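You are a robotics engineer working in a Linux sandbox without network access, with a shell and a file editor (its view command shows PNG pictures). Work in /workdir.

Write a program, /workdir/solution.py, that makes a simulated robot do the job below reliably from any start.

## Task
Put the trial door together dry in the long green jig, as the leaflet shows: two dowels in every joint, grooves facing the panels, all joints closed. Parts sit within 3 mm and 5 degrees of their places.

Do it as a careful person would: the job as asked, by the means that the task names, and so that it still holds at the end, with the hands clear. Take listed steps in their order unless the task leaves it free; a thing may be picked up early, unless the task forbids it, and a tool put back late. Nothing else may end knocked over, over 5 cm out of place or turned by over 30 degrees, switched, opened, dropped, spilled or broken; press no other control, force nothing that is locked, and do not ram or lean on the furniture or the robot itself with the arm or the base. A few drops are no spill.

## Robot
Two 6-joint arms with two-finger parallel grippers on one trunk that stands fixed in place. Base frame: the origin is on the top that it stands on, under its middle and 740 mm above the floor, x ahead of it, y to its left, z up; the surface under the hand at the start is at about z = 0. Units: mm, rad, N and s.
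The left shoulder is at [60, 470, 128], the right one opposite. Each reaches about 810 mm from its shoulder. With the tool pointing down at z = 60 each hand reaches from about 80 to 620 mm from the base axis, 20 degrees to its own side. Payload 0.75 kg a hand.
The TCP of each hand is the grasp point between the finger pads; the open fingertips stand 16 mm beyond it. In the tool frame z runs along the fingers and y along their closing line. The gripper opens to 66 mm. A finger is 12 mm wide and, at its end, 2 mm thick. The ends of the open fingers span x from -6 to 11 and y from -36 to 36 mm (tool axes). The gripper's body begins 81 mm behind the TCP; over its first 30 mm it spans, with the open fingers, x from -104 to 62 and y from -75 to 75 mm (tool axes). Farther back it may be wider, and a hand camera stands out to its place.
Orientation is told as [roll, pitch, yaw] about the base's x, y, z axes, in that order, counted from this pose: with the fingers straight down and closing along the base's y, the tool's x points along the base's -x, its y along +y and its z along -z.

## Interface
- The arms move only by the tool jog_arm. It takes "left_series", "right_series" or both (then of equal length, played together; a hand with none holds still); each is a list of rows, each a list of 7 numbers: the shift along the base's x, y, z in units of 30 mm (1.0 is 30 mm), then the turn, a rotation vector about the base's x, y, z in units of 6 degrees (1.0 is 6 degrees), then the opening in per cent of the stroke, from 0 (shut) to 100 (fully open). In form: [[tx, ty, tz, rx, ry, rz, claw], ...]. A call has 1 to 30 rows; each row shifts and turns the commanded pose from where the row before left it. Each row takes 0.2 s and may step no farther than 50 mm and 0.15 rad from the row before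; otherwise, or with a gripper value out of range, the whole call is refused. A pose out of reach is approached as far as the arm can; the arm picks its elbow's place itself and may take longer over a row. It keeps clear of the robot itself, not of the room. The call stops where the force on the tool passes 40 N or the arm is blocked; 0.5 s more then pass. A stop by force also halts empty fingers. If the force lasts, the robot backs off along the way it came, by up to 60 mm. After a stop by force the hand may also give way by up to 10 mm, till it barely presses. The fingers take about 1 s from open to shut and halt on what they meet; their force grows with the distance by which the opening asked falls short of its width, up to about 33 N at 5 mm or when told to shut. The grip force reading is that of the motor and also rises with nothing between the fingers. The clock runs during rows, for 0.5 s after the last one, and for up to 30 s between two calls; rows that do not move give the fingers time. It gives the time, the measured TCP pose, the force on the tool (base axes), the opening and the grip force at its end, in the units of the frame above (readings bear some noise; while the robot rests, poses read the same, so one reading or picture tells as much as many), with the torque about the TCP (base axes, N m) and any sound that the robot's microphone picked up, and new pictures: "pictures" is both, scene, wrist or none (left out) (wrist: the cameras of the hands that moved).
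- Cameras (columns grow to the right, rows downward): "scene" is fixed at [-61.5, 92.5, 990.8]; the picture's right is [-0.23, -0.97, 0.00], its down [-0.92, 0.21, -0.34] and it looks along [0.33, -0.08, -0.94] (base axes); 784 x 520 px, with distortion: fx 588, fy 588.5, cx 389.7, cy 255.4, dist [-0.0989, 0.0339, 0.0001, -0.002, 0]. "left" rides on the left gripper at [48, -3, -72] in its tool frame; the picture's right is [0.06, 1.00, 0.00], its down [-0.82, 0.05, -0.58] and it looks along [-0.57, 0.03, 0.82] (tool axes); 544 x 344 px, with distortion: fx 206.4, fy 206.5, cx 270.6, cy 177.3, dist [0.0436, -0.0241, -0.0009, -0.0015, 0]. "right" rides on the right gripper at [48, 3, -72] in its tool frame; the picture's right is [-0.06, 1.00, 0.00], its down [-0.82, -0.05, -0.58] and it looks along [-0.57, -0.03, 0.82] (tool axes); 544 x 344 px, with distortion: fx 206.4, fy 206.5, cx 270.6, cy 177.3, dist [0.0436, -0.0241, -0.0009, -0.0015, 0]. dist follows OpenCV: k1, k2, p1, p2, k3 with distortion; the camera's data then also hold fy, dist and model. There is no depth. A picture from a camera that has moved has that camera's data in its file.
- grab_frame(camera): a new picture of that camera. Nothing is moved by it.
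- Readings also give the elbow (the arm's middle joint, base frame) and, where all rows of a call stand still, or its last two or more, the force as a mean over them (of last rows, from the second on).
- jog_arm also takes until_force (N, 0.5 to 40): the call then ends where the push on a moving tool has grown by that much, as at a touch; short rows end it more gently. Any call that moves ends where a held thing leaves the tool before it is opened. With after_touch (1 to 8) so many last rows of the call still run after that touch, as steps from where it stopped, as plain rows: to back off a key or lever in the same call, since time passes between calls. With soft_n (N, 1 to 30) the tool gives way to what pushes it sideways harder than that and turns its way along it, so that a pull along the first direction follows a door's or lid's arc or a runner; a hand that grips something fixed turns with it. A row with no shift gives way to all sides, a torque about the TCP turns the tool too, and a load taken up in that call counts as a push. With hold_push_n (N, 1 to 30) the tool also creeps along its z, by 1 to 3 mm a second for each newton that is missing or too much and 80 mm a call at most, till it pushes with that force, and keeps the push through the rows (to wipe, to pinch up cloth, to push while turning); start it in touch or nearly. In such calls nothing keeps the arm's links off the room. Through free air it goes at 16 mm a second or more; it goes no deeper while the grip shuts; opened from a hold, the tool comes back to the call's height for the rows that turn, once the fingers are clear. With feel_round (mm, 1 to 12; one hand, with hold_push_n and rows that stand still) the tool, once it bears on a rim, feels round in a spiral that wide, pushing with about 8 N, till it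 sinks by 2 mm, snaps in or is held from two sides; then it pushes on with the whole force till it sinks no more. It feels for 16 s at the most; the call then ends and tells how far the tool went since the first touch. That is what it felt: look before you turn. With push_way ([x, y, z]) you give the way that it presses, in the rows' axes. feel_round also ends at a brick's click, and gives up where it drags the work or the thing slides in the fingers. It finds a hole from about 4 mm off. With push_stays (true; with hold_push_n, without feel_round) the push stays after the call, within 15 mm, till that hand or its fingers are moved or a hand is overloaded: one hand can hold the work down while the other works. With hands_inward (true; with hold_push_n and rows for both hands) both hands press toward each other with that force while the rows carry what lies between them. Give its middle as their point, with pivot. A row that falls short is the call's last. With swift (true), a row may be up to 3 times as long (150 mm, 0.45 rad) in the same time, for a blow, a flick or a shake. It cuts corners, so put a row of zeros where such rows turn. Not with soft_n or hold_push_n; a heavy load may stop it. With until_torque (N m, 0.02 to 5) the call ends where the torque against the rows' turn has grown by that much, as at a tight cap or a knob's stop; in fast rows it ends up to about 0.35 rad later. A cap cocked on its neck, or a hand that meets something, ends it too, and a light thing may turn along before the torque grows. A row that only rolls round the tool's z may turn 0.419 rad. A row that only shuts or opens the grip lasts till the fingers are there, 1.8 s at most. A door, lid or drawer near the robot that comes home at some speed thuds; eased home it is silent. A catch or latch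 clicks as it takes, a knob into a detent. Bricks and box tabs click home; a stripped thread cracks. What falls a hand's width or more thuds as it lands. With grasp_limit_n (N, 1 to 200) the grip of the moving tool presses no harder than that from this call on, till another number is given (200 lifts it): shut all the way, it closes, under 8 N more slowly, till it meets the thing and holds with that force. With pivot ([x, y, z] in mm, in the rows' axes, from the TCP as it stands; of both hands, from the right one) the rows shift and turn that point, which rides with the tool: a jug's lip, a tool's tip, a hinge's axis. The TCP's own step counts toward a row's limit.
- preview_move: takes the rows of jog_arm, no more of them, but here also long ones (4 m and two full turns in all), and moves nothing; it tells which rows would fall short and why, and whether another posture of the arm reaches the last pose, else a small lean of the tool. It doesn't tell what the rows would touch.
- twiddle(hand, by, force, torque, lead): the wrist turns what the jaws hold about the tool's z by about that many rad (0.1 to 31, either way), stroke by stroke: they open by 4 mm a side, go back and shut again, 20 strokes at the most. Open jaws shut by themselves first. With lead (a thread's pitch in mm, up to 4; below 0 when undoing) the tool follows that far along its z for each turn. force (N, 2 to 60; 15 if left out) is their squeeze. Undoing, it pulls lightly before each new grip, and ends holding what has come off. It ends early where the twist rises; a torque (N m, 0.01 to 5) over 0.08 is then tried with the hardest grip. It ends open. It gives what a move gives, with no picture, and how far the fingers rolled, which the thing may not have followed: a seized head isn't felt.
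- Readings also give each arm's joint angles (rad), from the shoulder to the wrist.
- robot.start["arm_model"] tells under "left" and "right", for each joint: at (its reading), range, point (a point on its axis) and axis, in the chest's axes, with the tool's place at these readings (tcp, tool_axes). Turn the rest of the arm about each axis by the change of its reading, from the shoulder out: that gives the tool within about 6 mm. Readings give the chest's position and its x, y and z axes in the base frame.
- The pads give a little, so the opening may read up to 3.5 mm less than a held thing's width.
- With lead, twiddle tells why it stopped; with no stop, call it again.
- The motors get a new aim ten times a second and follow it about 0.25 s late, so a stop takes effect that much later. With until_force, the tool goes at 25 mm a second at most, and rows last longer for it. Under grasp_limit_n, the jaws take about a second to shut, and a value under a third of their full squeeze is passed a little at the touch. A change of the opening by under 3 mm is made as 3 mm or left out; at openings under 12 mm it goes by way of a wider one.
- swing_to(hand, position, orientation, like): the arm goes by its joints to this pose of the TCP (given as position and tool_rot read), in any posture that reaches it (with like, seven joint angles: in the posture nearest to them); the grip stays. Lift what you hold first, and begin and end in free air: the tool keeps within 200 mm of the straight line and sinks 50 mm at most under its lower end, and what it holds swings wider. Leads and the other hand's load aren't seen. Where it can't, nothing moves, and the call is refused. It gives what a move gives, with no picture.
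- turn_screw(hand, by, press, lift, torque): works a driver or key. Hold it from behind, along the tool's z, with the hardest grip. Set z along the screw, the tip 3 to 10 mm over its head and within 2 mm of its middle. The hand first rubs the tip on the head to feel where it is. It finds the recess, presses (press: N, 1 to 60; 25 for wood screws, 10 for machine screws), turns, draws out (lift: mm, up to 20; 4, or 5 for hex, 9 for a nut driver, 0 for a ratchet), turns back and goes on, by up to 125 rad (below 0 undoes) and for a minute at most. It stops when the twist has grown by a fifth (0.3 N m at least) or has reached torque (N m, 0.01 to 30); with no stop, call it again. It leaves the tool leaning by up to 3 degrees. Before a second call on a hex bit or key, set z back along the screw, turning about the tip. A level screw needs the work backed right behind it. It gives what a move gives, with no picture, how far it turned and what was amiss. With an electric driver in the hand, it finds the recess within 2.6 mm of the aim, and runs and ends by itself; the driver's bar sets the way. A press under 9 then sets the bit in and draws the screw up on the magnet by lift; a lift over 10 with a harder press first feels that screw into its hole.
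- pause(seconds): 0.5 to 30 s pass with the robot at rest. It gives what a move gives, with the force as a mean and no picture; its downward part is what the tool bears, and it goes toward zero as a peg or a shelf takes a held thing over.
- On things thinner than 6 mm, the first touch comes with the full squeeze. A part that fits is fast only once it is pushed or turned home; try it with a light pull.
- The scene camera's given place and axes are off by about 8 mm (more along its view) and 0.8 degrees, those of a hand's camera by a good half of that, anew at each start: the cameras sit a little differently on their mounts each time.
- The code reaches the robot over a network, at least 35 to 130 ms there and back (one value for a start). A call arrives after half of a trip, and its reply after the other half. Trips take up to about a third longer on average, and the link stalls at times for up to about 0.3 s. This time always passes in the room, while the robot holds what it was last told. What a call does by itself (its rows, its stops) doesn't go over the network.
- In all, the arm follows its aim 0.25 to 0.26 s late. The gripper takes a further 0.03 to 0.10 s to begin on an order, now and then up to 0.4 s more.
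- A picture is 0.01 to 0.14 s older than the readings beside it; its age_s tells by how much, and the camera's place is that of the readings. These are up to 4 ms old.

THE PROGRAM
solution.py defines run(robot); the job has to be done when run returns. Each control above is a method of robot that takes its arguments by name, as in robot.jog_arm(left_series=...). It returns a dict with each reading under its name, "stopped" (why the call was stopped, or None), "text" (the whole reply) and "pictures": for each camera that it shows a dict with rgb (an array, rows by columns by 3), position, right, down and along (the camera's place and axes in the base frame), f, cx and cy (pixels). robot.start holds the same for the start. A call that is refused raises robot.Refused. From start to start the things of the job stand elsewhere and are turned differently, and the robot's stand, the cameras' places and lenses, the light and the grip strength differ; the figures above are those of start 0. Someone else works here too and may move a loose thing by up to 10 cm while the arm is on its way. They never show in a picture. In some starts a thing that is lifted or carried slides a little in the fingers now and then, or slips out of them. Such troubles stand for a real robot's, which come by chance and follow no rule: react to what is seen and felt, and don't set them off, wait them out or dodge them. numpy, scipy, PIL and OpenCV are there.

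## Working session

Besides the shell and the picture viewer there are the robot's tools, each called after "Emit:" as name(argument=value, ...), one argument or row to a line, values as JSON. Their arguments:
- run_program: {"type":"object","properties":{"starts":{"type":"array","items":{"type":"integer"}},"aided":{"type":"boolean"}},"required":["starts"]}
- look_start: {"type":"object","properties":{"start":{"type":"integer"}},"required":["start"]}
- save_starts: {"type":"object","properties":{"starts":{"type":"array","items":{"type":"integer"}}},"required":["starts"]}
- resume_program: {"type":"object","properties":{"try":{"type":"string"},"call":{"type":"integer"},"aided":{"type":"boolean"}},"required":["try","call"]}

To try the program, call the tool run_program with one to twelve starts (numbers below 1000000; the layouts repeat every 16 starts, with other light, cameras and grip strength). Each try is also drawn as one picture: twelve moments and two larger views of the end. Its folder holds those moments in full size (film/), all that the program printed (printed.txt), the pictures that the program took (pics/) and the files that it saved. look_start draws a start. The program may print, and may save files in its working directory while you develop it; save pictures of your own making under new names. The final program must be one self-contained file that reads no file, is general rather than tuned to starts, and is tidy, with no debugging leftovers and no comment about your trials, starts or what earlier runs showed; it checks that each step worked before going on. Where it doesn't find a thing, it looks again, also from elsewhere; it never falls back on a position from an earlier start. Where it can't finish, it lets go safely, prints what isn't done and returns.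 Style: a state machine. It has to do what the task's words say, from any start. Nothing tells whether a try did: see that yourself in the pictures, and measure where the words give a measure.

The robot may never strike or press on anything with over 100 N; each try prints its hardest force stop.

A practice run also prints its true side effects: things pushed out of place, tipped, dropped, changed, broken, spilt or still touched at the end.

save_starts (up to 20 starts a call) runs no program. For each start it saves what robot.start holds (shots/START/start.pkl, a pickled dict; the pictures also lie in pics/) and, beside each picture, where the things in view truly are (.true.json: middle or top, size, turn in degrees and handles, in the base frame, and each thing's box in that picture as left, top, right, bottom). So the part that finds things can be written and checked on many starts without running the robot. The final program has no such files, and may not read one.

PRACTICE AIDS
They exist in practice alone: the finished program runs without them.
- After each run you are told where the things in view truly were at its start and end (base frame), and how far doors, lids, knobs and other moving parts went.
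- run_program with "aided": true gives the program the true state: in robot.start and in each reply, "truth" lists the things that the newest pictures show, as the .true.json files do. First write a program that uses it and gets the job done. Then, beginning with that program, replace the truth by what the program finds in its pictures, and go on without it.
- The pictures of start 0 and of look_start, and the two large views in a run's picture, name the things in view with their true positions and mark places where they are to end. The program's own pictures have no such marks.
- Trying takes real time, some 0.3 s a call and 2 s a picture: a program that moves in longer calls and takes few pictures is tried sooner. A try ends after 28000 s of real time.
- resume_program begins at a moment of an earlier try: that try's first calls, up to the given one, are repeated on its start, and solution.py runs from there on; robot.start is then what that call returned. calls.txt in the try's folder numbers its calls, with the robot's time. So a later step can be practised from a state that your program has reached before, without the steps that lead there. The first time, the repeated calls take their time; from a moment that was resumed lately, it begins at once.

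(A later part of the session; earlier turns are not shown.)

```bash
cd /workdir && cat src/d_find.py src/e_motion.py
```

```text
# ---------------------------------------------------------------------------- finding things

BENCH_DEEP = 490.0  # what lies farther ahead belongs to the leaflet
CELL = 3.0
BENCH_GRID = np.stack(np.meshgrid(np.arange(30, 660, CELL), np.arange(-500, 500, CELL), 0, indexing="ij"), -1)[:, :, 0]
UNSURE = (4, 4, 3, 0.01, 0.015, 0.04)


def paint_map(world, picture, paint):
    """How much each pixel has the colour of a paint, judged against the colour of the bench."""
    spots = picture.pixels(apply(inv(world.camera(picture)[0]), BENCH_GRID[:150:5, ::5]))
    shown = picture.shows(spots)
    if shown.sum() < 20:
        return None
    colour = (picture.tones[1] - np.median(sample(picture.tones[1], spots)[shown], 0))[..., 1:]
    wanted = (tone(COLOURS[paint]) - tone(COLOURS[BENCH]))[1:]
    strength = np.clip(colour @ wanted / (wanted @ wanted) * 2.5 - 0.4, 0, 1)
    return np.float32(strength * np.clip((unit(colour) @ unit(wanted) - 0.86) / 0.08, 0, 1))


def footprints(world, pictures, shape, heights, count):
    """The likeliest places on the bench for a block of a shape's paint and footprint that fills these heights."""
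    size, (total, views) = shape.footprint, np.zeros((2,) + BENCH_GRID.shape[:2], np.float32)
    for picture in pictures:
        view, painted = inv(world.camera(picture)[0]), paint_map(world, picture, shape.paint)
        if painted is None:
            continue
        known = picture.cover(0 * painted, [apply(view @ world.place(b), b.shape.corners) for b in world.bodies])
        for height in heights:
            spots = picture.pixels(apply(view, BENCH_GRID + height * Z))
            shown = picture.shows(spots) * (1 - sample(known, spots))
            total += shown * np.log(0.1 + sample(painted, spots))
            views += shown
    filled = np.exp((total + 0.3 * np.log(0.3)) / (views + 0.3))
    reach = int((norm(size) / 2 + 18) / CELL)
    around = np.moveaxis(np.mgrid[-reach:reach + 1, -reach:reach + 1], 0, -1) * CELL
    best, angles = np.zeros((2,) + filled.shape)
    for angle in np.arange(0, np.pi, 2 * CELL / max(size)):
        outside = (np.abs(around @ rot(Z * angle)[:2, :2]) - np.divide(size, 2)).max(-1)
        inner, ring = np.clip(0.5 - outside / CELL, 0, 1), (outside > 3) & (outside < 15)
        score = cv2.filter2D(filled, -1, np.float32(inner / inner.sum() - 1.2 * ring / ring.sum()))
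        angles[score > best] = angle
        best = np.maximum(best, score)
    places = []
    while len(places) < count and best.max() > 0.02:
        cell = np.unravel_index(best.argmax(), best.shape)
        places.append(pose(BENCH_GRID[cell], rot(Z * angles[cell])))
        best[(np.abs(apply(inv(places[-1]), BENCH_GRID)[..., :2]) < np.divide(size, 2) + 15).all(-1)] = 0
    return places


def find_standing(world, pictures, shapes, count=1, spread=UNSURE):
    """Adds up to so many things of these shapes to the world, those that the pictures bear out best."""
    foot, rim, leeway = (0, 0, 30) if shapes[0] in (JIG, RACK) else (HOLDER_FLOOR, HOLDER_TOP, 9)
    veils = {shape: min(rim, 0.53 * shape.size[2]) for shape in shapes}

    def fit(shape, place, doubt):
        body = world.add(shape, place, doubt)
        body.veiled = veils[shape]
        sizes = [len(world.outline(picture, body)[0]) * world.random.uniform(0.3, 1) for picture in pictures]
        agreement(world, [pictures[k] for k in np.argsort(sizes)[::-1]], body)
        return body

    before, fits, found = world.state(), [], []
    for shape in shapes:
        _, long, high = shape.size
        heights = np.linspace(max(veils[shape], 0.4 * high), foot + high - 3, 3)
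        for guess, twist in product(footprints(world, pictures, shape, heights, count + 5), (0, 8, -8)):
            body = fit(shape, guess @ pose(foot * Z, rot(Z * twist / long)), spread)
            place = world.place(body)
            if abs(place[2, 3] - foot) < leeway and place[2, 2] > np.cos(4 * DEG) and place[0, 3] < BENCH_DEEP:
                fits.append((agreement(world, pictures, body, need=np.inf), shape, place))
            world.restore(before)
    for score, shape, place in sorted(fits, key=lambda fit: -fit[0]):
        _, long, high = shape.size
        vacant = all(b.shape.distance(apply(inv(world.place(b)) @ place, high / 2 * Z)) > 8 for b in world.bodies)
        if vacant and score > 0.45: log('   fit', shape.size, fmt(place), int(score * 100))
        if vacant and score > (0.62 if long == RAIL_LONG else 0.5) and len(found) < count:
            found.append(fit(shape, place, np.multiply(spread, 0.25)))
    return found


def agreement(world, pictures, body, need=0.5, floor=20):
    """The share of a body's outline that the pictures show, marked down if little of it is in view."""
    shares, counts = np.array([world.observe(picture, body, need) for picture in pictures]).T
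    return shares @ counts / (counts.sum() + floor)


def calibrate(world, pictures, bodies):
    """Fits fixed things to the pictures of one camera, in several orders because a first fit may mislead."""
    def fit(first):
        for picture, body in product(pictures[first:] + pictures[:first], bodies):
            world.observe(picture, body)
        return np.mean([agreement(world, pictures, body, need=np.inf) for body in bodies])

    return world.best_of(fit, range(5))


def track(world, pictures, body, spread, about=(0, 0, 0), steady=False):
    """Fits a body that has likely moved by a spread about a point of it; unless it is steady, maybe much farther."""
    def fit(scale):
        world.loosen(body, np.multiply(spread, abs(scale)), about)
        share = agreement(world, pictures[::np.sign(scale)], body, floor=1)
        return share - caution * np.log(abs(scale)), share

    caution = 0.15 if body.shape is DOWEL else 0.03  # any two edges side by side look like a dowel
    return wider(body, caution, world.best_of(fit, (1,) if steady else (1, 5, -5, 25, -25)))[1]


def shade(world, pictures, body, points, beside):
    """How bright points of a body are against those to either side of them, in the view where they are darkest."""
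    ratios = [1.0]
    for picture, slip in product(pictures, (-0.3, 0, 0.3)):
        camera = world.camera(picture)[0]
        shifts = np.outer(slip + np.array([0, 1, -1]), beside)
        seen = apply(world.view(picture, body)[0], np.array(points) + shifts[:, None])
        spots = picture.pixels(seen)
        clear = world.cast(camera[:3, 3], seen[0] @ camera[:3, :3].T)[0] > 1 - 8 / seen[0, :, 2]
        clear &= picture.shows(spots).all(0) & (norm(spots[1] - spots[2], axis=1) > 4)
        if clear.sum() >= 2:
            light = sample(picture.sharp, spots)[:, clear].mean((1, 2)) + 5
            ratios.append(light[0] / light[1:].min())
    return min(ratios)

# ------------------------------------------------------------------------------------ motion

class Trouble(Exception):
    """A step did not go as it should."""


# What stands fixed round the station, as poses and half sizes: the camera's post, the walls on the left
# and behind the bench, and the two leaflets as far forward as they may lean.
FIXTURES = [(pose((0, 0, 400)), (25, 25, 400)), (pose((300, 700, 400)), (900, 90, 900)),
            (pose((760, 0, 400)), (90, 1200, 900))]
FIXTURES += [(pose((465, y, 0), rot(Y * 31 * DEG)) @ pose((50, 0, 150)), (50, 290, 150)) for y in (40, -780)]
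ROW_UNITS = np.repeat([30, 6 * DEG], 3)
LEVERS = np.array([450, 450, 350, 220, 220, 180])  # about how far the hand goes as each joint turns


def joint_line(start, end, step):
    return list(np.linspace(start, end, int(norm((end - start) * LEVERS) / step) + 2)[1:])


class Space:
    """The room that an arm and its load have among the things and beside the other arm."""

    def __init__(self, rig, hand, floor=36.0, ignore=(), other_poses=(), opening=None):
        world, other = rig.world, OTHER[hand]
        self.hand, self.floor, self.opening = hand, floor, opening or max(rig.width(hand), rig.arms[hand].opening)
        boxes = FIXTURES + [(world.place(b) @ pose(b.shape.limits.mean(0)), b.shape.size / 2)
                            for b in world.bodies if b.bearer != hand and b not in ignore]
        self.frames, self.halves = inv([T for T, _ in boxes]), np.array([half for _, half in boxes])
        self.other = np.vstack([arm_balls(other, inverse(other, T), rig.width(other))
                                for T in other_poses or [world.tool(other)]])
        self.load = np.zeros((0, 4))
        for body in world.bodies:
            if body.bearer == hand:
                radius, (low, high) = body.shape.size[0] / 2, body.shape.limits
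                grid = [np.linspace(a + radius, b - radius, 1 + int((b - a) / 18)) for a, b in zip(low, high)]
                centres = apply(body.place.value, np.stack(np.meshgrid(*grid), -1).reshape(-1, 3))
                self.load = np.c_[centres, np.full(len(centres), radius)]

    def gaps(self, T, spare=0.0):
        """The arm's gap to each obstacle at a pose of the tool; the last is far below zero if it is out of reach."""
        q = inverse(self.hand, T)
        balls = np.vstack([arm_balls(self.hand, q, self.opening), np.c_[apply(T, self.load[:, :3]), self.load[:, 3]]])
        centres, radii = balls[:, :3], balls[:, 3]
        local = centres @ self.frames[:, :3, :3].transpose(0, 2, 1) + self.frames[:, None, :3, 3]
        things = box_distance(local, self.halves[:, None])
        arm = (cdist(centres, self.other[:, :3]) - self.other[:, 3]).min(1) - 10
        gaps = (np.vstack([things, arm, centres[:, 2] - self.floor]) - radii).min(1)
        return np.append(gaps, 1000 if comfortable(self.hand, q, spare) else -1000)

    def room(self, T, spare=0.0):
        return self.gaps(T, spare).min()

    def route(self, start, goal, margin=18.0):
        """Waypoints of a short way that keeps a margin, which may shrink toward what is near the way's ends."""
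        random, ends = np.random.default_rng(0), [(T, self.gaps(T)) for T in (start, goal)]

        def free(q):
            T, wanted = forward(self.hand, q)[0], margin
            for end, gaps in ends:
                way = span(T, end)
                wanted = np.minimum(wanted, np.r_[gaps[:-1] - 2 + 0.08 * way, gaps[-1] if way < 50 else margin])
            return np.allclose(inverse(self.hand, T), q) and (self.gaps(T) >= wanted).all()

        def grow(tree, aim):
            branch = min(tree, key=lambda path: norm((path[-1] - aim) * LEVERS))
            steps = list(takewhile(free, joint_line(branch[-1], aim, 12)))
            tree += [branch + steps[:count] for count in (len(steps) // 2, len(steps)) if count]
            return branch + steps

        roots = np.array([inverse(self.hand, T) for T in (start, goal)])
        trees, aim, paths = [[[root]] for root in roots], roots[1], [None, None]
        for attempt in range(1500):
            first = attempt % 2
            paths[first] = grow(trees[first], aim)
            paths[1 - first] = grow(trees[1 - first], paths[first][-1])
            if np.allclose(paths[0][-1], paths[1][-1]):
                break
            share = np.clip(random.uniform(-0.5, 1.5), 0, 1)
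            aim = (1 - share, share) @ roots + random.normal(0, random.choice((25, 60, 150)), 6) / LEVERS
        else:
            raise Trouble("there is no free way")
        way = paths[0] + paths[1][-2::-1]
        for _ in range(80 * bool(attempt)):
            a, b = sorted(random.choice(len(way), 2, replace=False))
            shortcut = joint_line(way[a], way[b], 12)
            if len(shortcut) < b - a and all(map(free, random.permutation(shortcut))):
                way[a + 1:b + 1] = shortcut
        return [forward(self.hand, q)[0] for q in way[:0:-2][::-1]]


class Arm:
    """The commanded state of an arm, and the dead band that friction gives each of its joints."""

    # The middle and the half width of the bands, and what each mm of lever of the hand's weight adds to them.
    MIDDLE = DEG * np.array([(0, 0.21, -0.04, 0.03, -0.07, 0), (0, -0.00344, -0.00084, -0.0054, -0.0031, 0)])
    HALF = DEG * np.array([(0.125, 0.16, 0.22, 0.155, 0.225, 0.12), (0, 0.0021, 0.00085, 0.0004, 0.0005, 0)])
    SCATTER = np.repeat([0.38, 0.13 * DEG], 3)  # of the pose that a call ends at
    GIVE = DEG / np.array([3000, 4000, 7000, 1800, 2800, 1000])  # of each joint, for a torque of 1 N mm

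    def __init__(self, hand, reply):
        self.hand, self.aim, self.opening = hand, read_pose(reply, hand), 66.0

    def lead(self, q, ways):
        """By how much the command has to lead joints that move these ways, or that are to stay put."""
        lever = -effects(self.hand, q, -100 * Z)[2]
        return self.MIDDLE[0] + self.MIDDLE[1] * lever + np.sign(ways) * (self.HALF[0] + self.HALF[1] * abs(lever))

    def commands(self, q, postures, strain=0.0):
        """Commanded poses that take the joints through postures and ease them to rest; a strain makes them push."""
        aims, ways = [self.aim], np.zeros(6)
        for count, posture in enumerate(postures, 1):
            change = posture - q
            moves = np.abs(change) > np.where(change * ways > 0, 0.0, 0.02 * DEG)
            q, ways = q + change * moves, np.where(moves, change, ways)
            command = q + self.lead(q, ways) + strain * min(count / 3, 1)
            aims += straight(aims[-1], forward(self.hand, command)[0], 31)
        almost = shifted(aims[-1], 0.07 * difference(aims[-2], aims[-1]))
        return [*aims[1:-1], almost, aims[-1], aims[-1], aims[-1]]

    def rows(self, aims):
        rows = []
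        for aim in aims:
            step = np.round(difference(aim, self.aim) / ROW_UNITS, 3)
            rows.append([*map(float, step), float(np.clip(self.opening / 0.66, 0, 100))])
            self.aim = shifted(self.aim, step * ROW_UNITS)
        return rows


class Rig:
    """The robot, moved in true poses: its errors, as far as the world knows them, are allowed for."""

    def __init__(self, robot):
        self.robot, self.reply = robot, robot.start
        self.arms = {h: Arm(h, self.reply) for h in SIDE}
        told = {name: Picture(name, data, self.reply).told for name, data in self.reply["pictures"].items()}
        self.world = World(told["scene"], {h: inv(read_pose(self.reply, h)) @ told[h] for h in SIDE},
                           {h: read_posture(self.reply, h) for h in SIDE})

    def take(self, reply):
        self.reply = reply
        for hand in SIDE:
            self.world.moved(hand, read_posture(reply, hand))

    def width(self, hand):
        return self.reply[hand + "_grip_width"]

    def force(self, hand):
        return np.array(self.reply.get(hand + "_mean force", self.reply[hand + "_ft_force"]))

    def picture(self, camera):
        data = self.robot.grab_frame(camera=camera)["pictures"][camera]
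        return self.world.mask(Picture(camera, data, self.reply))

    def play(self, aims):
        """Sends commanded poses, one for each row.  Tells whether the call was cut short."""
        count = max(map(len, aims.values()))
        for first in range(0, count, 30):
            series = {h + "_series": self.arms[h].rows((a + a[-1:] * count)[first:min(first + 30, count)])
                      for h, a in aims.items()}
            self.take(self.robot.jog_arm(**series))
            if self.reply["stopped"] or "out of reach" in self.reply["text"]:
                for hand in SIDE:
                    self.arms[hand].aim = read_pose(self.reply, hand)
                return True
        return False

    def swing(self, hand, command):
        """Gives the joints a command outright, which leaves the commanded pose exactly known."""
        aim = forward(hand, command)[0]
        angles = Rotation.from_matrix(aim[:3, :3] @ TOOL_DOWN).as_euler("xyz")
        self.take(self.robot.swing_to(hand=hand, position=aim[:3, 3].tolist(), orientation=angles.tolist(),
                                      like=np.insert(command, 2, 0).tolist()))
        self.arms[hand].aim = aim

    def relax(self, hand):
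        """Lets an arm stay where it is without pushing."""
        q = self.world.q[hand]
        try:
            self.swing(hand, q + self.arms[hand].lead(q, 0))
        except self.robot.Refused:
            log('  RELAX REFUSED')
            self.play({hand: self.arms[hand].commands(q, [q])})

    def drive(self, aims):
        if self.play(aims):
            for hand in SIDE:
                self.relax(hand)
            raise Trouble("a move was cut short")

    def follow(self, paths):
        """Takes one arm or both through lists of joint readings."""
        self.drive({hand: self.arms[hand].commands(self.world.q[hand], path) for hand, path in paths.items()})

    def line(self, hand, waypoints, step=24.0):
        """Joint readings along straight lines through true poses."""
        poses = [self.world.tool(hand)]
        for goal in waypoints:
            poses += straight(poses[-1], goal, step)
        return np.array([inverse(hand, T) - self.world.joint_error(hand) for T in poses[1:]])

    def go(self, hand, *waypoints, step=24.0):
        self.follow({hand: self.line(hand, waypoints, step)})

    def travel(self, hand, goal):
        """Goes to a pose by a way that is clear of everything known."""
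        self.go(hand, *Space(self, hand).route(self.world.tool(hand), goal))

    def effects(self, hand, point):
        return effects(hand, self.world.q[hand] + self.world.joint_error(hand), point)

    def nudge(self, hand, goal, point, limits):
        """A fine move by only those joints that are worth their scatter, judged at a point of the tool."""
        wanted = np.r_[difference(goal @ pose(point), self.world.tool(hand) @ pose(point)) / limits, np.zeros(6)]
        gains = np.r_[self.effects(hand, point) / np.reshape(limits, (6, 1)), np.eye(6) / (6 * DEG)]
        scatter = np.minimum(norm(inv(self.effects(hand, 0 * Z)) * Arm.SCATTER, axis=1), 0.2 * DEG)
        choices = []
        for used in list(product((0, 1), repeat=6))[1:]:
            change = np.linalg.lstsq(gains * used, wanted, rcond=1e-9)[0] * used
            left = np.abs(gains @ change - wanted)
            choices.append((norm(np.maximum(left, 8 * left - 4))**2 + norm(gains * used * scatter)**2, change))
        q, change = self.world.q[hand], min(choices, key=lambda choice: choice[0])[1]
        self.follow({hand: joint_line(q, q + change, 8)})

    def bring(self, hand, goal, point, leeway):
        """Moves an empty hand straight to a pose, till a point of it is within so much of its place."""
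        self.go(hand, goal, step=7)
        for _ in range(5):
            if (np.abs(apply(goal, point) - apply(self.world.tool(hand), point)) < leeway).all():
                return
            self.nudge(hand, goal, point, (*leeway, 0.025, 0.025, 0.025))

    def sink(self, hand, point, depth):
        """Joint readings that lower a point of the tool by the shoulder alone, so that it cannot stray."""
        q = self.world.q[hand]
        return joint_line(q, q - np.eye(6)[1] * depth / self.effects(hand, point)[2, 1], 3)

    def steer(self, hand, point, shift):
        """Joint readings that shift a point of the tool a little by the shoulder and the wrist, which rub least."""
        joints = np.eye(6)[:, [1, 3, 4, 5]]
        gains = self.effects(hand, point)[[0, 1, 2, 5]] @ joints
        return self.world.q[hand] + joints @ np.linalg.solve(gains, [*shift, 0])

    def stroke(self, hand, path, point, sway=(), force=0.0, pace=1.0, slack=False):
        """Commands to follow a path in touch and bear down; a slack stroke does not insist on the path's start.

        Meanwhile a point of the tool sways along x and y, and about z and y, by as many of these as are given.
        """
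        gains, sway = self.effects(hand, point), np.pad(sway, (0, 4 - len(sway)))
        moves = np.vstack([np.pad(inv(gains[[0, 1, 5], 3:]).T, ((0, 0), (3, 0))), inv(gains)[:, 4]])
        path = [*path] + [path[-1]] * (26 - len(path) if sway.any() else 3 * bool(force))
        k = np.arange(1, len(path) + 1)[:, None]
        figure = np.sin(pace * k * (1.1, 0.75, 0.55, 1.1)) * np.minimum(np.minimum(k, k[::-1] - 1) / 6, 1) * sway
        start = path[0] if slack else self.world.q[hand]
        return self.arms[hand].commands(start, path + figure @ moves, -gains[2] * Arm.GIVE * force)

    def sweep(self, hand, *stroke, **how):
        self.drive({hand: self.stroke(hand, *stroke, **how)})

    def jaws(self, hand, opening):
        self.arms[hand].opening = opening
        self.drive({hand: [self.arms[hand].aim] * 3})


class Touch:
    """A hand's fingertips on a point of a seated part, which belongs at a level and leans by so much."""

    def __init__(self, rig, hand, tip, level, lean):
        self.rig, self.hand, self.tip, self.lean, self.way_out = rig, hand, tip, lean, None
        self.drift = np.array([level / 250, 0])  # by which a hand strays as it presses
        self.aim = np.append(apply(rig.world.tool(hand), tip)[:2] - lean, level)

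    def off(self):
        return apply(self.rig.world.tool(self.hand), self.tip) - self.aim

    def stroke(self, sway, force):
        """Commands for a round of pressing, which also steers the door toward plumb."""
        off = self.off()[:2]
        self.drift = np.clip(self.drift + 0.2 * (off - self.lean), -2, 2) * any(sway)
        self.lean = self.lean - np.clip(0.6 * self.lean, -1.5, 1.5)
        shift = np.append(-np.clip(0.6 * off, -1.5, 1.5) - self.drift, -0.5)
        return self.rig.stroke(self.hand, [self.rig.steer(self.hand, self.tip, shift)], self.tip, sway, force)


class Hold(Touch):
    """A hand that bears on a part with its grip or its palm, and keeps over its pose when the part is home.

    It meets a part that leans along the door where that is, and draws it plumb once it bears on it.
    """

    def __init__(self, rig, hand, tip, home, way_out=None, lean=0.0):
        self.rig, self.hand, self.tip, self.home, self.way_out, self.lean = rig, hand, tip, home, way_out, lean
        self.drift, self.aim, self.height = np.zeros(2), apply(home, tip), np.inf

    def stroke(self, sway, force):
        off = self.off() - self.lean * Y
        self.drift = np.clip(self.drift + 0.3 * np.clip(off[:2], -1.5, 1.5), -2, 2)
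        if off[2] > self.height - 4 or off[2] < 2:
            self.lean -= np.clip(self.lean, -2, 2)
        self.height = off[2]
        goal = pose(np.append(-self.drift, off[2] - 0.5) + self.lean * Y) @ self.home
        return self.rig.stroke(self.hand, self.rig.line(self.hand, [goal]), self.tip, sway, force + 5, slack=True)
```

```bash
cd /workdir && cat dev/dbg.py dev/rec.py dev/shares.py dev/depth.py; cat /tmp/v2.py; ls runs | tail -50
```

```text
import sys,pickle,glob,time
import os
if os.path.exists("/workdir/pics/a.png"): os.remove("/workdir/pics/a.png")
exec(''.join(open(f).read() for f in sorted(glob.glob('/workdir/src/[a-z]_*.py'))))
np.set_printoptions(precision=2,suppress=True,linewidth=200)
def toolof(d,h): return pose(d[h+'_position'],Rotation.from_euler('xyz',d[h+'_tool_rot']).as_matrix()@TOOL_DOWN)
def picof(d,c):
    return Picture(c,d['pictures'][c],d)
def worldof(d):
    return World(picof(d,'scene').told,{h:inv(toolof(d,h))@picof(d,h).told for h in SIDE},{h:read_posture(d,h) for h in SIDE})
def sheet(ims,c,name='/workdir/pics/a.png'):
    H=max(i.shape[0] for i in ims);W=max(i.shape[1] for i in ims)
    ims=[cv2.copyMakeBorder(i,0,H-i.shape[0],0,W-i.shape[1],0) for i in ims]
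    while len(ims)%c: ims.append(ims[0]*0)
    cv2.imwrite(name,np.vstack([np.hstack(ims[i:i+c]) for i in range(0,len(ims),c)])[:,:,::-1])
def overlay(w,p,sc=2,bodies=None):
    im=p.rgb.copy(); im[~p.free]=im[~p.free]//2+np.uint8([0,0,60])
    im=cv2.resize(im,None,fx=sc,fy=sc,interpolation=cv2.INTER_CUBIC)
    for b in bodies or w.bodies:
        P=w.outline(p,b)[0]; q=np.round((p.pixels(apply(w.view(p,b)[0],P))+.5)*sc-.5).astype(int); [cv2.circle(im,(int(a),int(b)),int(sc//3),(255,0,255),-1) for a,b in q]
    return im
def loadrec(run):
    R=pickle.load(open(f'/workdir/runs/{run}/rec.pkl','rb')); out=[]; last=None
    for n,k,r in R:
        if 'time_s' in r: last=r
        d=dict(last); d.update(call=n,args=k,text=r['text'],pictures={c:dict(p,rgb=cv2.imdecode(p['rgb'],1)) for c,p in r['pictures'].items()}); out.append(d)
    return out
def extra(t): return [l for l in t.split('\n') if not l.startswith(('left_','right_','chest','time_s')) and 'joints allow' not in l]
import io,zlib
def fmt(T): return '%s %s'%(np.round(T[:3,3],1),np.round(Rotation.from_matrix(T[:3,:3]).as_euler('xyz',degrees=True),2))
def fd(d): return np.round(np.r_[d[:3],d[3:]/DEG],2)
def unpack(run,name):
    return pickle.loads(b''.join(open(f,'rb').read() for f in sorted(glob.glob(f'/workdir/runs/{run}/{name}.*'))))
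class Run:
    """A recorded try: r[call] is the reply, r.pic(call) the picture, r.state(call) the last checkpoint up to that call."""
    def __init__(s,name):
        s.R=unpack(name,'rec'); s.base,s.ck=unpack(name,'ck')
    def __getitem__(s,n):
        i=n-s.base; c,k,r=s.R[i]; last=next(x[2] for x in s.R[i::-1] if 'time_s' in x[2])
        return dict(last,call=c,args=k,text=r['text'],pictures={c:dict(p,rgb=cv2.imdecode(p['rgb'],1)) for c,p in r['pictures'].items()})
    def pics(s,a=0,b=10**6): return [i+s.base for i,x in enumerate(s.R) if x[0]=='grab_frame' and a<=i+s.base<=b]
    def pic(s,n,w=None):
        d=s[n]; p=picof(d,list(d['pictures'])[0]); return w.mask(p) if w else p
    def state(s,n):
        class U(pickle.Unpickler):
            def persistent_load(s,k): return None if k=='ROBOT' else globals().get(k,Job)
        return U(io.BytesIO(zlib.decompress(s.ck[max([k for k in s.ck if k<=n] or [min(s.ck)])]))).load()
def crop(im,c,half,sc=1):
    c=(np.array(c)*sc).astype(int); h=(np.array(half)*sc).astype(int)
    im=cv2.copyMakeBorder(im,h[1],h[1],h[0],h[0],0); c=np.clip(c,0,np.array(im.shape[1::-1])-2*h)
    return im[c[1]:c[1]+2*h[1],c[0]:c[0]+2*h[0]]
def label(im,t):
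    im=np.ascontiguousarray(im); cv2.putText(im,str(t),(3,14),0,.5,(0,255,255),1); return im
note=lambda a,b:b
wider=lambda a,b,c:c
Body.share=1.0


import pickle, time, traceback, io, base64, zlib
np.set_printoptions(precision=2,suppress=True,linewidth=200)
_LOG=open('log.txt','w')
_REC=[]
_BASE=[0]
_T0=[0]; CAP=4800
def ncall(): return _BASE[0]+len(_REC)-1
def log(*a): print('[%d]'%ncall(),*a,file=_LOG,flush=True)
def fmt(T): return '%s %s'%(np.round(T[:3,3],1),np.round(Rotation.from_matrix(T[:3,:3]).as_euler('xyz',degrees=True),2))
def fd(d): return np.round(np.r_[d[:3],d[3:]/DEG],2)
def extra(t): return [l for l in t.split('\n') if not l.startswith(('left_','right_','chest','time_s')) and 'joints allow' not in l]
class Recorder:
    def __init__(s,robot): s._r=robot; s.start=robot.start; s.Refused=robot.Refused; _REC.append(('start',{},robot.start))
    def __getattr__(s,n):
        def f(**k):
            if len(_REC)<3: _T0[0]=time.time()
            if time.time()-_T0[0]>CAP: raise SystemError('real time is up')
            r=getattr(s._r,n)(**k); _REC.append((n,k,r))
            if r.get('stopped'): log('STOP',r['stopped'][:150])
            return r
        return f
class _P(pickle.Pickler):
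    def persistent_id(s,o):
        if isinstance(o,Recorder): return 'ROBOT'
        if isinstance(o,Shape) or (isinstance(o,type) and o.__module__==Shape.__module__):
            return next(k for k,v in globals().items() if v is o)
def dumps(o):
    b=io.BytesIO(); _P(b).dump(o); return zlib.compress(b.getvalue(),1)
_CK={}
def save(o,name=''):
    _CK[ncall()]=dumps(o); log('CHECKPOINT',name)
def resume(robot):
    class U(pickle.Unpickler):
        def persistent_load(s,k): return robot if k=='ROBOT' else globals()[k]
    _BASE[0]=RESUME[0]
    j=U(io.BytesIO(zlib.decompress(base64.b64decode(RESUME[1])))).load(); j.__dict__.setdefault('hoisted',dict(HOME)); j.watched={}
    for p in j.todo+j.done: p.__dict__.setdefault('sideways',0)
    return j
def _pack():
    out=[]
    for n,k,r in _REC:
        r=dict(r); r['pictures']={c:dict(p,rgb=cv2.imencode('.png',np.ascontiguousarray(p['rgb']))[1]) for c,p in (r.get('pictures') or {}).items()}
        out.append((n,k,r))
    for name,o in (('rec',out),('ck',(_BASE[0],_CK))):
        b=pickle.dumps(o)
        for i in range(0,len(b),30000000): open('%s.%02d'%(name,i//30000000),'wb').write(b[i:i+30000000])
def recorded(main):
    def run(robot):
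        t0=time.time()
        try: main(Recorder(robot))
        except Exception: log(traceback.format_exc()); print(traceback.format_exc()[-300:])
        log('real',time.time()-t0); _pack()
    return run
PEEK=False
def peek(job):
    if PEEK and job.piece.support.shape is not LOWER_RAIL or job.piece.shape is UPPER_RAIL:
        for h in (OTHER[job.hand],job.hand): job.rig.robot.grab_frame(camera=h)
        save(job)
def note(label,value):
    log(label,value); return value
def wider(body,caution,r):
    if r[0]<r[1]-1e-6: log('    wider',body.shape.size[1],round(np.exp((r[1]-r[0])/caution)),round(r[1],2))
    return r
Body.share=1.0
import glob,re,collections,numpy as np
st=collections.defaultdict(list); held=[]
for f in sorted(glob.glob('runs/0[567][0-9]_start*/log.txt')):
    if f[5:8] not in ('059','066','069','053','071'): continue
    for l in open(f):
        m=re.search(r'CHECKPOINT (\w+) (.*) t=',l)
        if m: s,p=m[1],m[2]; p='dowel '+p.split()[1] if p.startswith('dowel') else p; continue
        m=re.match(r'\[(\d+)\]\s+look load ([\d.]+)',l)
        if m: st[p,s=='hoist'].append((float(m[2]),f[5:8]+'_'+f[14:-8],int(m[1]),s))
        m=re.match(r'\[(\d+)\]\s+held (\d+ )?\[(.*)\]',l)
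        if m:
            v=np.array(m[3].split(),float)
            if abs(v[1:3]).max()>3.5 or abs(v[3])>2.5: held.append((f[5:8]+'_'+f[14:-8],m[1],s,p,v[1:4].tolist()))
for k,v in sorted(st.items()):
    v.sort(); print(k,len(v),np.percentile([x[0] for x in v],[1,5,25,50]).round(2),*['%.2f:%s@%d:%s'%x for x in v[:6] if not k[1]])
for h in held: print(*h)
"""depth.py RUN...: height of each part's foot as reckoned at the grasp, and the pinch's depth at grasp, after hoist, after carry"""
exec(open('/workdir/dev/dbg.py').read())
import re
for name in sys.argv[1:]:
    r=Run.__new__(Run); r.base,r.ck=unpack(name,'ck'); est={}
    for l in open(f'/workdir/runs/{name}/log.txt'):
        m=re.match(r'\[(\d+)\] CHECKPOINT (\w+) (.*) t=',l)
        if not m or 'dowel' in m[3]: continue
        n,s=int(m[1]),m[2]
        if s=='slide': s='poise'
        if s=='hoist': est={}
        if s in('hoist','carry','poise') and s not in est:
            j=r.state(n)
            if not j.holding(): continue
            P=j.pinch(); est[s]=j.piece.shape.size[2]-P[2]
            if s=='hoist': foot=apply(j.source,P*Y)[2]; xy=j.source[:2,3]-j.world.place(j.jig)[:2,3]
            if s=='poise' and len(est)==3: print(name[:3],name[9:],m[3].replace(' ','_'),*np.round([*xy,foot,*est.values()],1))
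exec(open('/workdir/dev/dbg.py').read())
r=Run(sys.argv[1]); ims=[]
for n in map(int,sys.argv[2:]):
    j=r.state(n+1); w=j.world; p=r.pic(n,w)
    ims+=[label(cv2.resize(p.rgb,None,fx=1.5,fy=1.5,interpolation=cv2.INTER_CUBIC),n),overlay(w,p,1.5)]
sheet(ims,2)
068_start1008
068_start1009
068_start1010
068_start1011
068_start1012
068_start1013
068_start1014
068_start1015
068_start1016
068_start1017
068_start1018
068_start1019
069_start100
069_start101
069_start102
069_start103
069_start104
069_start105
069_start106
069_start107
069_start108
069_start97
069_start98
069_start99
070_start109
070_start110
070_start111
070_start112
070_start113
070_start114
070_start115
070_start116
070_start117
070_start118
070_start119
070_start120
071_start115
071_start121
071_start122
071_start123
071_start124
071_start125
071_start126
071_start127
071_start128
071_start129
071_start130
071_start131
072_start115
073_start115
```

```bash
cd /workdir && ls runs/072_start115 runs/073_start115 runs/070_start115 | head -60; cat runs/072_start115/log.txt | head -30; cat runs/073_start115/log.txt | head -30; cat dev/go8.py; cat src/b_shapes.py | sed -n 90,163p
```

```text
runs/070_start115:
calls.txt
film.png
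printed.txt
solution.py

runs/072_start115:
calls.txt
ck.00
film
film.png
log.txt
pics
printed.txt
rec.00
rec.01
solution.py

runs/073_start115:
calls.txt
ck.00
film
film.png
log.txt
pics
printed.txt
rec.00
solution.py
[325] CHECKPOINT 
[327]   look [0.75 0.79 0.25 0.   0.  ]
[327]     wider 42.0 25 0.3
[327]   look load 0.3
[327] CHECKPOINT 
[327] seen [ -0.14  -0.97 -18.63  -0.37   0.44   0.13]
[329]   look [0.75 0.79 0.28 0.   0.  ]
[329]     wider 42.0 5 0.3
[329]   look load 0.3
[329] CHECKPOINT 
[329] seen [ -0.15  -0.97 -18.63  -0.37   0.43   0.13]
[330] CHECKPOINT lift right stile t=858
[334]   look [0.84 0.77 0.58 0.65 0.54]
[334]   look load 0.13
[334] CHECKPOINT 
[334] CHECKPOINT poise right stile t=866
[336]   look [0.84 0.8  0.57 0.55 0.43]
[336]     wider 42.0 25 0.27
[336]   look load 0.27
[336] CHECKPOINT 
[336]   align [  -2.09 -117.4     3.35  -35.59    1.48    0.16]
[338]    nudge [ 88.62  81.68  40.   -10.52 -10.83  30.41]
[339]    nudge [ -4.26   5.98   4.73 -13.12  -4.35  -2.35]
[340]    nudge [ -5.51   7.01 -31.23 -10.27  -4.27   2.86]
[342]    nudge [ -9.79  27.45 -43.24  -8.35  -3.37   1.73]
[344]    nudge [-16.09  45.   -52.1   -5.64  -2.73   1.48]
[346]    nudge [-19.21  47.03 -52.84  -5.18  -2.54   1.25]
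[348]    nudge [-17.35  48.99 -51.76  -5.15  -2.52   1.2 ]
[350]    nudge [-19.54  48.28 -52.31  -5.08  -2.39   0.9 ]
[352]   look [0.76 0.81 0.85 0.59 0.58]
[308] tool vs planned grip [ 0.53  0.54 -0.36 -0.17 -0.5   0.3 ] 10.9
[310] CHECKPOINT 
[313] CHECKPOINT 
[313] CHECKPOINT search
[328]    fit [ 12.    42.   180.05] [407.5 339.8   4.7] [-0.05 -0.16  0.74] 85
[328] CHECKPOINT choose
[328]   grip left 28 0 48 38.5 40
[328]   grip left 28 0 51 38.5 47
[328] CHECKPOINT reach
[330]   look [0.67 0.73]
[330]   look part 0.55
[330] CHECKPOINT 
[330] CHECKPOINT end
[330] [406.9 339.6   5.3] [-0.08 -0.22  0.42]
[330] real 41.130104780197144
@recorded
def run(robot):
    job=resume(robot); rig=job.rig; w=job.world
    rig.take(robot.start)
    for h in SIDE: rig.relax(h)
    log('tool vs planned grip',fd(difference(w.tool('left'),w.place(job.part)@job.piece.grip)),rig.width('left'))
    rig.picture('left'); rig.picture('scene'); save(job)
    job.source=w.place(job.part)
    job.let_go(); rig.picture('left'); save(job)
    job.visits['search']=1
    for s in ('search','choose','reach'):
        save(job,s); getattr(job,s)()
    save(job,'end'); log(fmt(w.place(job.part)))
        rows = np.flatnonzero(np.maximum(near.max(1), 0) < far.min(1))
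        if len(rows):
            for limits, colour in self.boxes:
                enter(*slabs(limits, rows), colour)
            for y, bottom, top, radius, colour in self.pegs:
                near, far = slabs(np.array([bottom * Z, top * Z]), rows)
                flat, off = rays[rows, :2], eye[:2] - (0, y)
                a, b = (flat**2).sum(1) + 1e-12, flat @ off
                root = np.sqrt(np.maximum(b * b - a * (off @ off - radius**2), 0))
                near[:, :2], far[:, :2] = ((-b - root) / a)[:, None], ((-b + root) / a)[:, None]
                enter(near, far, colour)
        return depth, paint, face


def rail_shape(groove_up):
    half, floor = RAIL_LONG / 2, RAIL_HIGH - GROOVE_DEEP
    cheeks = [box(WHITE, (3 * s, 6 * s), half, (0, RAIL_HIGH)) for s in (1, -1)]
    if not groove_up:
        return Shape(WHITE, cheeks + [box(WHITE, 3, half, (GROOVE_DEEP, RAIL_HIGH))])
    return Shape(WHITE, cheeks + [box(GREY, 3, half, (0, floor))],
                 [hole(y + dy, floor) for y in JOINTS for dy in HOLES])


def upright_shape(grooves):
    """A muntin has two grooves; a stile has one, on its +y side."""
    half = WIDE / 2
    core = (-half + GROOVE_DEEP * (grooves == 2), half - GROOVE_DEEP)
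    cheeks = [box(WHITE, (3 * s, 6 * s), half, (0, UPRIGHT_LONG)) for s in (1, -1)]
    return Shape(WHITE, cheeks + [box(WHITE, 3, core, (0, UPRIGHT_LONG))],
                 [hole(y, UPRIGHT_LONG) for y in HOLES])


JIG = Shape(GREEN, [box(GREEN, 20.2, 200.2, (JIG_PLATE, JIG_TOP)), box(WOOD, 39.5, 200.2, (0, JIG_PLATE))]
            + [box(VAGUE, x, y, (JIG_TOP, JIG_TOP + 0.1))
               for x, y in ((8.3, 175), (20, (174, 177.5)), (20, (-174, -177.5)))])
RACK = Shape(WOOD, [box(WOOD, 12, 175.5, (0, RACK_TOP))])
FULL_RACK = Shape(WOOD, RACK.boxes, [(RACK_PITCH * (i - 5.5), RACK_TOP, RACK_FLOOR + DOWEL_LONG - 0.7, DOWEL_THICK / 2,
                                      BEECH) for i in range(12)])
LOWER_RAIL, UPPER_RAIL = RAILS = rail_shape(True), rail_shape(False)
FALLEN_RAIL = Shape(WHITE, [box(WHITE, RAIL_HIGH / 2, RAIL_LONG / 2, (0, THICK))])
STILE, MUNTIN = UPRIGHTS = upright_shape(1), upright_shape(2)
ANY_UPRIGHT = Shape(WHITE, [box(WHITE, THICK / 2, WIDE / 2, (0, UPRIGHT_LONG))], STILE.pegs)
PANEL = Shape(SAGE, [box(SAGE, PANEL_THICK / 2, PANEL_WIDE / 2, (0, PANEL_HIGH))])
DOWEL = Shape(BEECH, pegs=[(0, 0.7, DOWEL_LONG - 0.7, DOWEL_THICK / 2, BEECH)])

# The outline of the finger on the +y side as its camera sees it, from the pad's plane, in tool axes.
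FINGER = np.array([(15.5, 14.6, -20), (8.2, 0.7, 16), (8.2, 0, 16), (-2, 0, 16), (-13.2, 3.1, -20)])
FINGERTIP, PALM = np.array([(3.0, 0, 16), (10, 0, -75)])
PALM_RIBS = np.array([(12.6, 0, -73), (-12.6, 0, -73)])  # the palm is open between them


def finger_outline(sign, opening):
    return (FINGER + Y * opening / 2) * (1, sign, 1)


# Rows of balls (centre and radius) that cover a finger and the rest of the hand, in tool axes.
FINGER_BALLS = np.vstack([np.linspace(*row) for row in (
    ((1, 1.5, 13.5, 3), (-12, 13, -45, 11), 10), ((5, 1.5, 13.5, 3), (14, 13, -45, 11), 10),
    ((1, 9, -25, 8), (1, 14, -70, 13), 4), ((-12, 14, -65, 13), (14, 14, -65, 13), 2))])
HAND_BALLS = np.vstack([np.linspace(*row) for row in (
    ((-10, -65, -92, 13), (-10, 65, -92, 13), 9), ((10, -65, -92, 13), (10, 65, -92, 13), 9),
    ((53, 0, -81, 15), (25, 0, -100, 12), 3), ((-30, 0, -125, 34), (-80, 0, -128, 34), 3),
    ((0, 0, -125, 38), (0, 0, -HAND, 38), 4))])


def arm_balls(hand, q, opening):
    """Balls in the base frame that cover an arm."""
    tool, middle = forward(hand, q)[0], elbow(hand, q)
    finger = FINGER_BALLS + (0, opening / 2, 0, 0)
    balls = np.vstack([finger, finger * (1, -1, 1, 1), HAND_BALLS])
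    balls[:, :3] = apply(tool, balls[:, :3])
    return np.vstack([balls, np.linspace(balls[-1], (*middle, 42), 9),
                      np.linspace((*middle, 50), (*shoulder(hand), 60), 6)])
```

```bash
cd /workdir && python3 dev/shares.py | cut -c1-260
```

```text
('bottom rail', False) 189 [0.57 0.6  0.67 0.71] 0.53:066_85@64:push 0.57:071_128@59:push 0.57:071_130@63:push 0.58:066_85@56:poise 0.58:066_93@58:poise 0.59:071_126@65:push
('bottom rail', True) 60 [0.59 0.62 0.69 0.78]
('dowel in', False) 805 [0.5  0.59 0.7  0.81] 0.42:053_66@1216:poise 0.46:053_64@804:poise 0.46:066_90@639:poise 0.46:069_101@651:poise 0.48:053_63@767:poise 0.48:066_96@694:poise
('dowel in', True) 340 [0.32 0.53 0.71 0.83]
('dowel under', False) 856 [0.49 0.61 0.73 0.8 ] 0.37:066_90@158:carry 0.37:066_96@168:poise 0.41:053_71@198:carry 0.43:053_64@154:carry 0.43:069_101@206:carry 0.44:053_62@230:carry
('dowel under', True) 354 [0.37 0.5  0.66 0.79]
('left panel', False) 519 [0.42 0.67 0.83 0.89] 0.21:053_66@591:carry 0.26:053_66@679:slide 0.33:053_66@685:zip 0.35:053_66@643:slide 0.36:053_66@625:slide 0.41:053_66@661:slide
('left panel', True) 58 [0.73 0.82 0.9  0.93]
('left stile', False) 327 [0.6  0.65 0.74 0.82] 0.56:071_127@662:poise 0.56:071_127@666:poise 0.57:071_127@674:push 0.60:066_93@545:slide 0.60:071_127@656:slide 0.61:053_64@698:slide
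('left stile', True) 58 [0.54 0.61 0.65 0.68]
('muntin', False) 501 [0.66 0.74 0.83 0.86] 0.57:066_93@457:slide 0.63:066_93@460:poise 0.64:059_80@479:slide 0.65:066_93@468:push 0.65:071_127@491:slide 0.66:071_127@488:carry
('muntin', True) 58 [0.89 0.9  0.94 0.96]
('right panel', False) 426 [0.69 0.75 0.82 0.86] 0.65:069_107@539:carry 0.65:069_107@542:slide 0.66:059_75@485:slide 0.67:059_81@533:slide 0.69:059_81@530:carry 0.70:053_64@491:poise
('right panel', True) 58 [0.69 0.73 0.82 0.87]
('right stile', False) 331 [0.77 0.8  0.84 0.86] 0.73:066_85@567:carry 0.75:071_127@350:poise 0.76:071_129@529:zip 0.77:059_81@580:slide 0.77:066_92@502:carry 0.78:071_129@532:zip
('right stile', True) 58 [0.1  0.11 0.13 0.18]
('top rail', False) 283 [0.77 0.81 0.85 0.89] 0.73:059_87@906:carry 0.76:069_101@884:carry 0.77:069_101@897:push 0.77:071_130@909:push 0.78:059_87@910:poise 0.78:059_87@923:push
('top rail', True) 55 [0.73 0.74 0.81 0.87]
053_62 44 hoist bottom rail [-5.66, 2.86, 0.66]
053_62 50 carry bottom rail [-5.48, 3.28, 0.74]
053_62 579 hoist right panel [5.13, 2.9, 0.9]
053_62 585 carry right panel [4.24, 3.23, 0.61]
053_63 43 hoist bottom rail [-4.3, -8.14, 0.83]
053_63 49 carry bottom rail [-3.93, -7.5, 1.02]
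053_63 373 hoist right panel [4.15, -0.46, 1.15]
053_63 379 carry right panel [3.6, -0.24, 0.88]
053_63 610 hoist left stile [1.16, -23.65, 0.0]
053_63 619 carry left stile [2.06, -23.35, 0.32]
053_64 43 hoist bottom rail [-3.42, -5.54, 1.65]
053_64 49 carry bottom rail [-3.29, -5.18, 1.9]
053_65 859 hoist top rail [-5.07, -5.4, -0.31]
053_65 865 carry top rail [5.08, -5.09, -0.72]
053_66 44 hoist bottom rail [-4.01, 3.94, 0.4]
053_66 50 carry bottom rail [-3.75, 4.17, 0.56]
053_66 539 carry left panel [15.29, 2.54, 7.18]
053_66 591 carry left panel [61.08, 22.81, 23.92]
053_67 44 hoist bottom rail [-0.94, -6.62, 1.43]
053_67 50 carry bottom rail [-0.84, -6.49, 1.53]
053_68 43 hoist bottom rail [-3.25, -8.03, 0.75]
053_68 49 carry bottom rail [-3.42, -8.27, 0.69]
053_69 44 hoist bottom rail [-0.83, -6.55, 2.03]
053_69 50 carry bottom rail [-0.89, -6.6, 2.04]
053_69 372 hoist left panel [13.07, 5.8, 4.5]
053_69 953 carry top rail [3.73, -1.65, -0.52]
053_70 549 hoist right panel [-0.51, 5.14, -0.43]
053_70 555 carry right panel [-3.51, 5.68, 0.87]
053_71 46 hoist bottom rail [0.58, -4.09, -0.55]
053_71 52 carry bottom rail [0.66, -3.99, -0.5]
053_71 563 hoist right panel [5.43, 3.01, 0.7]
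053_71 569 carry right panel [4.37, 2.81, 0.25]
053_71 661 carry right stile [1.14, -4.68, -0.39]
053_71 1016 hoist top rail [-1.84, 5.22, -0.82]
053_71 1022 carry top rail [-2.38, 5.36, -0.89]
053_74 391 hoist right panel [-4.59, 6.22, -1.42]
053_74 397 carry right panel [-4.85, 6.95, 0.84]
053_74 512 hoist left panel [0.64, -4.06, -0.16]
053_74 519 carry left panel [0.03, -4.04, -0.27]
053_74 573 hoist left stile [0.55, -4.56, 0.39]
053_74 580 carry left stile [1.52, -4.58, 0.71]
059_72 532 hoist right panel [-4.19, -0.08, -1.0]
059_72 538 carry right panel [-4.54, -0.19, -1.22]
059_73 44 hoist bottom rail [-3.9, -8.56, 0.88]
059_73 50 carry bottom rail [-3.82, -8.29, 1.03]
059_76 528 hoist right panel [-4.18, 6.95, -1.18]
059_76 534 carry right panel [-4.18, 2.51, 2.62]
059_77 43 hoist bottom rail [-2.13, -9.24, 1.55]
059_77 49 carry bottom rail [-1.84, -8.68, 1.74]
059_77 421 carry muntin [-12.26, -2.08, -3.94]
059_78 478 hoist right panel [-7.33, -8.1, -2.33]
059_78 484 carry right panel [-6.74, -7.95, -0.29]
059_78 532 carry right stile [-1.38, -3.65, -0.25]
059_79 43 hoist bottom rail [-2.64, -7.23, 1.64]
059_79 49 carry bottom rail [-2.52, -7.05, 1.91]
059_80 43 hoist bottom rail [-4.07, -4.14, 1.03]
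059_80 49 carry bottom rail [-3.58, -3.27, 1.2]
059_81 47 hoist bottom rail [4.4, -3.92, 2.63]
059_81 54 carry bottom rail [4.24, -4.11, 2.61]
059_81 530 carry right panel [3.79, 0.06, 1.28]
059_82 436 hoist muntin [-3.61, 1.28, -0.82]
059_82 444 carry muntin [-3.74, 1.43, -0.9]
059_83 44 hoist bottom rail [-2.35, -3.86, 0.84]
059_83 546 carry left panel [16.0, 1.96, 4.85]
059_87 542 carry right stile [1.67, -23.85, -0.1]
066_84 44 hoist bottom rail [-1.39, -8.88, 3.3]
066_84 50 carry bottom rail [-2.29, -10.25, 3.23]
066_84 419 carry muntin [-4.04, 1.08, -0.91]
066_85 47 hoist bottom rail [-1.49, 5.96, 1.0]
066_85 53 carry bottom rail [-1.44, 5.99, 1.08]
066_85 509 hoist right panel [-3.35, 4.68, -0.44]
066_85 515 carry right panel [-5.72, 5.02, 1.23]
066_86 799 hoist dowel in [1.98, 3.54, 0.44]
066_89 46 hoist bottom rail [-2.89, -6.14, 1.59]
066_89 52 carry bottom rail [-2.8, -6.02, 1.82]
066_89 379 carry right panel [-5.85, 4.3, -0.15]
066_94 47 hoist bottom rail [-5.55, 8.04, 0.58]
066_94 53 carry bottom rail [-4.94, 8.7, 0.84]
066_95 44 hoist bottom rail [-3.59, -10.23, -0.19]
066_95 50 carry bottom rail [-3.1, -9.54, -0.05]
066_95 445 hoist right panel [-3.63, -0.37, -1.18]
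066_95 932 hoist top rail [-4.62, 2.46, -1.03]
066_96 43 hoist bottom rail [-3.53, -4.03, 0.65]
066_96 49 carry bottom rail [-3.5, -3.92, 0.57]
066_96 389 hoist right panel [2.68, -3.74, 1.06]
069_100 376 carry right panel [-5.9, 5.87, 0.71]
069_100 427 carry muntin [-3.92, 0.07, -1.06]
069_101 45 hoist bottom rail [-2.48, 4.61, 0.54]
069_101 51 carry bottom rail [-2.55, 4.27, 0.56]
069_102 498 hoist right panel [-1.03, 6.11, -0.21]
069_102 504 carry right panel [-7.52, 8.31, 1.04]
069_103 371 carry left panel [-3.9, -0.1, -0.63]
069_103 870 hoist top rail [-1.2, 3.58, -0.36]
069_103 880 carry top rail [-1.27, 3.68, -0.34]
069_104 44 hoist bottom rail [-2.25, -5.32, 1.05]
069_104 50 carry bottom rail [-2.11, -5.18, 1.16]
069_105 44 hoist bottom rail [-5.82, -5.31, 0.59]
069_105 50 carry bottom rail [-5.51, -4.84, 0.91]
069_105 604 hoist dowel in [-1.32, 3.61, -0.2]
069_105 867 hoist top rail [-0.05, -4.71, 0.52]
069_105 876 carry top rail [0.54, -4.71, -0.24]
069_106 600 hoist left stile [2.45, -13.68, 0.59]
069_106 609 carry left stile [2.46, -13.16, 0.7]
069_107 45 hoist bottom rail [-1.92, -5.87, 1.13]
069_107 51 carry bottom rail [-1.61, -5.36, 1.3]
069_107 595 carry right stile [3.68, 0.22, 0.69]
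069_108 43 hoist bottom rail [-1.79, -6.69, 1.1]
069_108 49 carry bottom rail [-1.38, -5.9, 1.37]
069_97 472 hoist right panel [-10.57, 8.86, -1.1]
069_97 478 carry right panel [-8.37, 8.87, 0.94]
069_98 409 hoist right panel [9.15, -2.7, 0.31]
069_99 44 hoist bottom rail [0.66, -7.46, 1.43]
069_99 50 carry bottom rail [0.47, -7.87, 1.36]
069_99 532 carry left panel [6.9, 0.12, 1.6]
071_115 49 carry bottom rail [-0.65, -4.01, 1.23]
071_122 45 hoist bottom rail [1.98, -8.56, 0.23]
071_122 51 carry bottom rail [2.03, -8.52, 0.25]
071_122 388 hoist right panel [-4.81, 0.82, -0.74]
071_123 44 hoist bottom rail [-0.17, -6.98, 0.82]
071_123 50 carry bottom rail [0.11, -6.34, 0.95]
071_123 351 carry left panel [-2.0, -4.8, -0.84]
071_125 43 hoist bottom rail [-0.15, -8.38, 1.77]
071_125 49 carry bottom rail [0.15, -8.47, 2.39]
071_125 391 hoist right panel [-7.39, 6.04, -2.26]
071_125 397 carry right panel [-7.73, 6.77, -0.16]
071_127 44 hoist bottom rail [-2.07, -7.25, 1.77]
071_127 50 carry bottom rail [-2.04, -10.02, 1.76]
071_127 488 carry muntin [-4.12, -0.26, -0.8]
071_127 557 hoist left panel [4.37, 1.36, 1.1]
071_127 564 carry left panel [-17.28, -11.32, -6.24]
071_127 590 carry left panel [-12.48, -11.04, -4.84]
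071_127 642 hoist left stile [1.18, -19.54, 0.11]
071_127 648 carry left stile [1.37, -19.09, 0.23]
071_127 972 carry top rail [2.28, -3.83, 0.06]
071_128 43 hoist bottom rail [-7.28, -8.06, -2.0]
071_128 49 carry bottom rail [-6.4, -6.86, -1.47]
071_130 365 hoist right panel [5.16, -0.81, 1.68]
071_131 44 hoist bottom rail [-2.22, -5.97, 1.06]
071_131 50 carry bottom rail [-2.25, -6.06, 1.11]
071_131 397 carry right panel [-4.75, -3.91, -2.19]
071_131 545 carry left stile [2.64, -4.32, 0.81]
```

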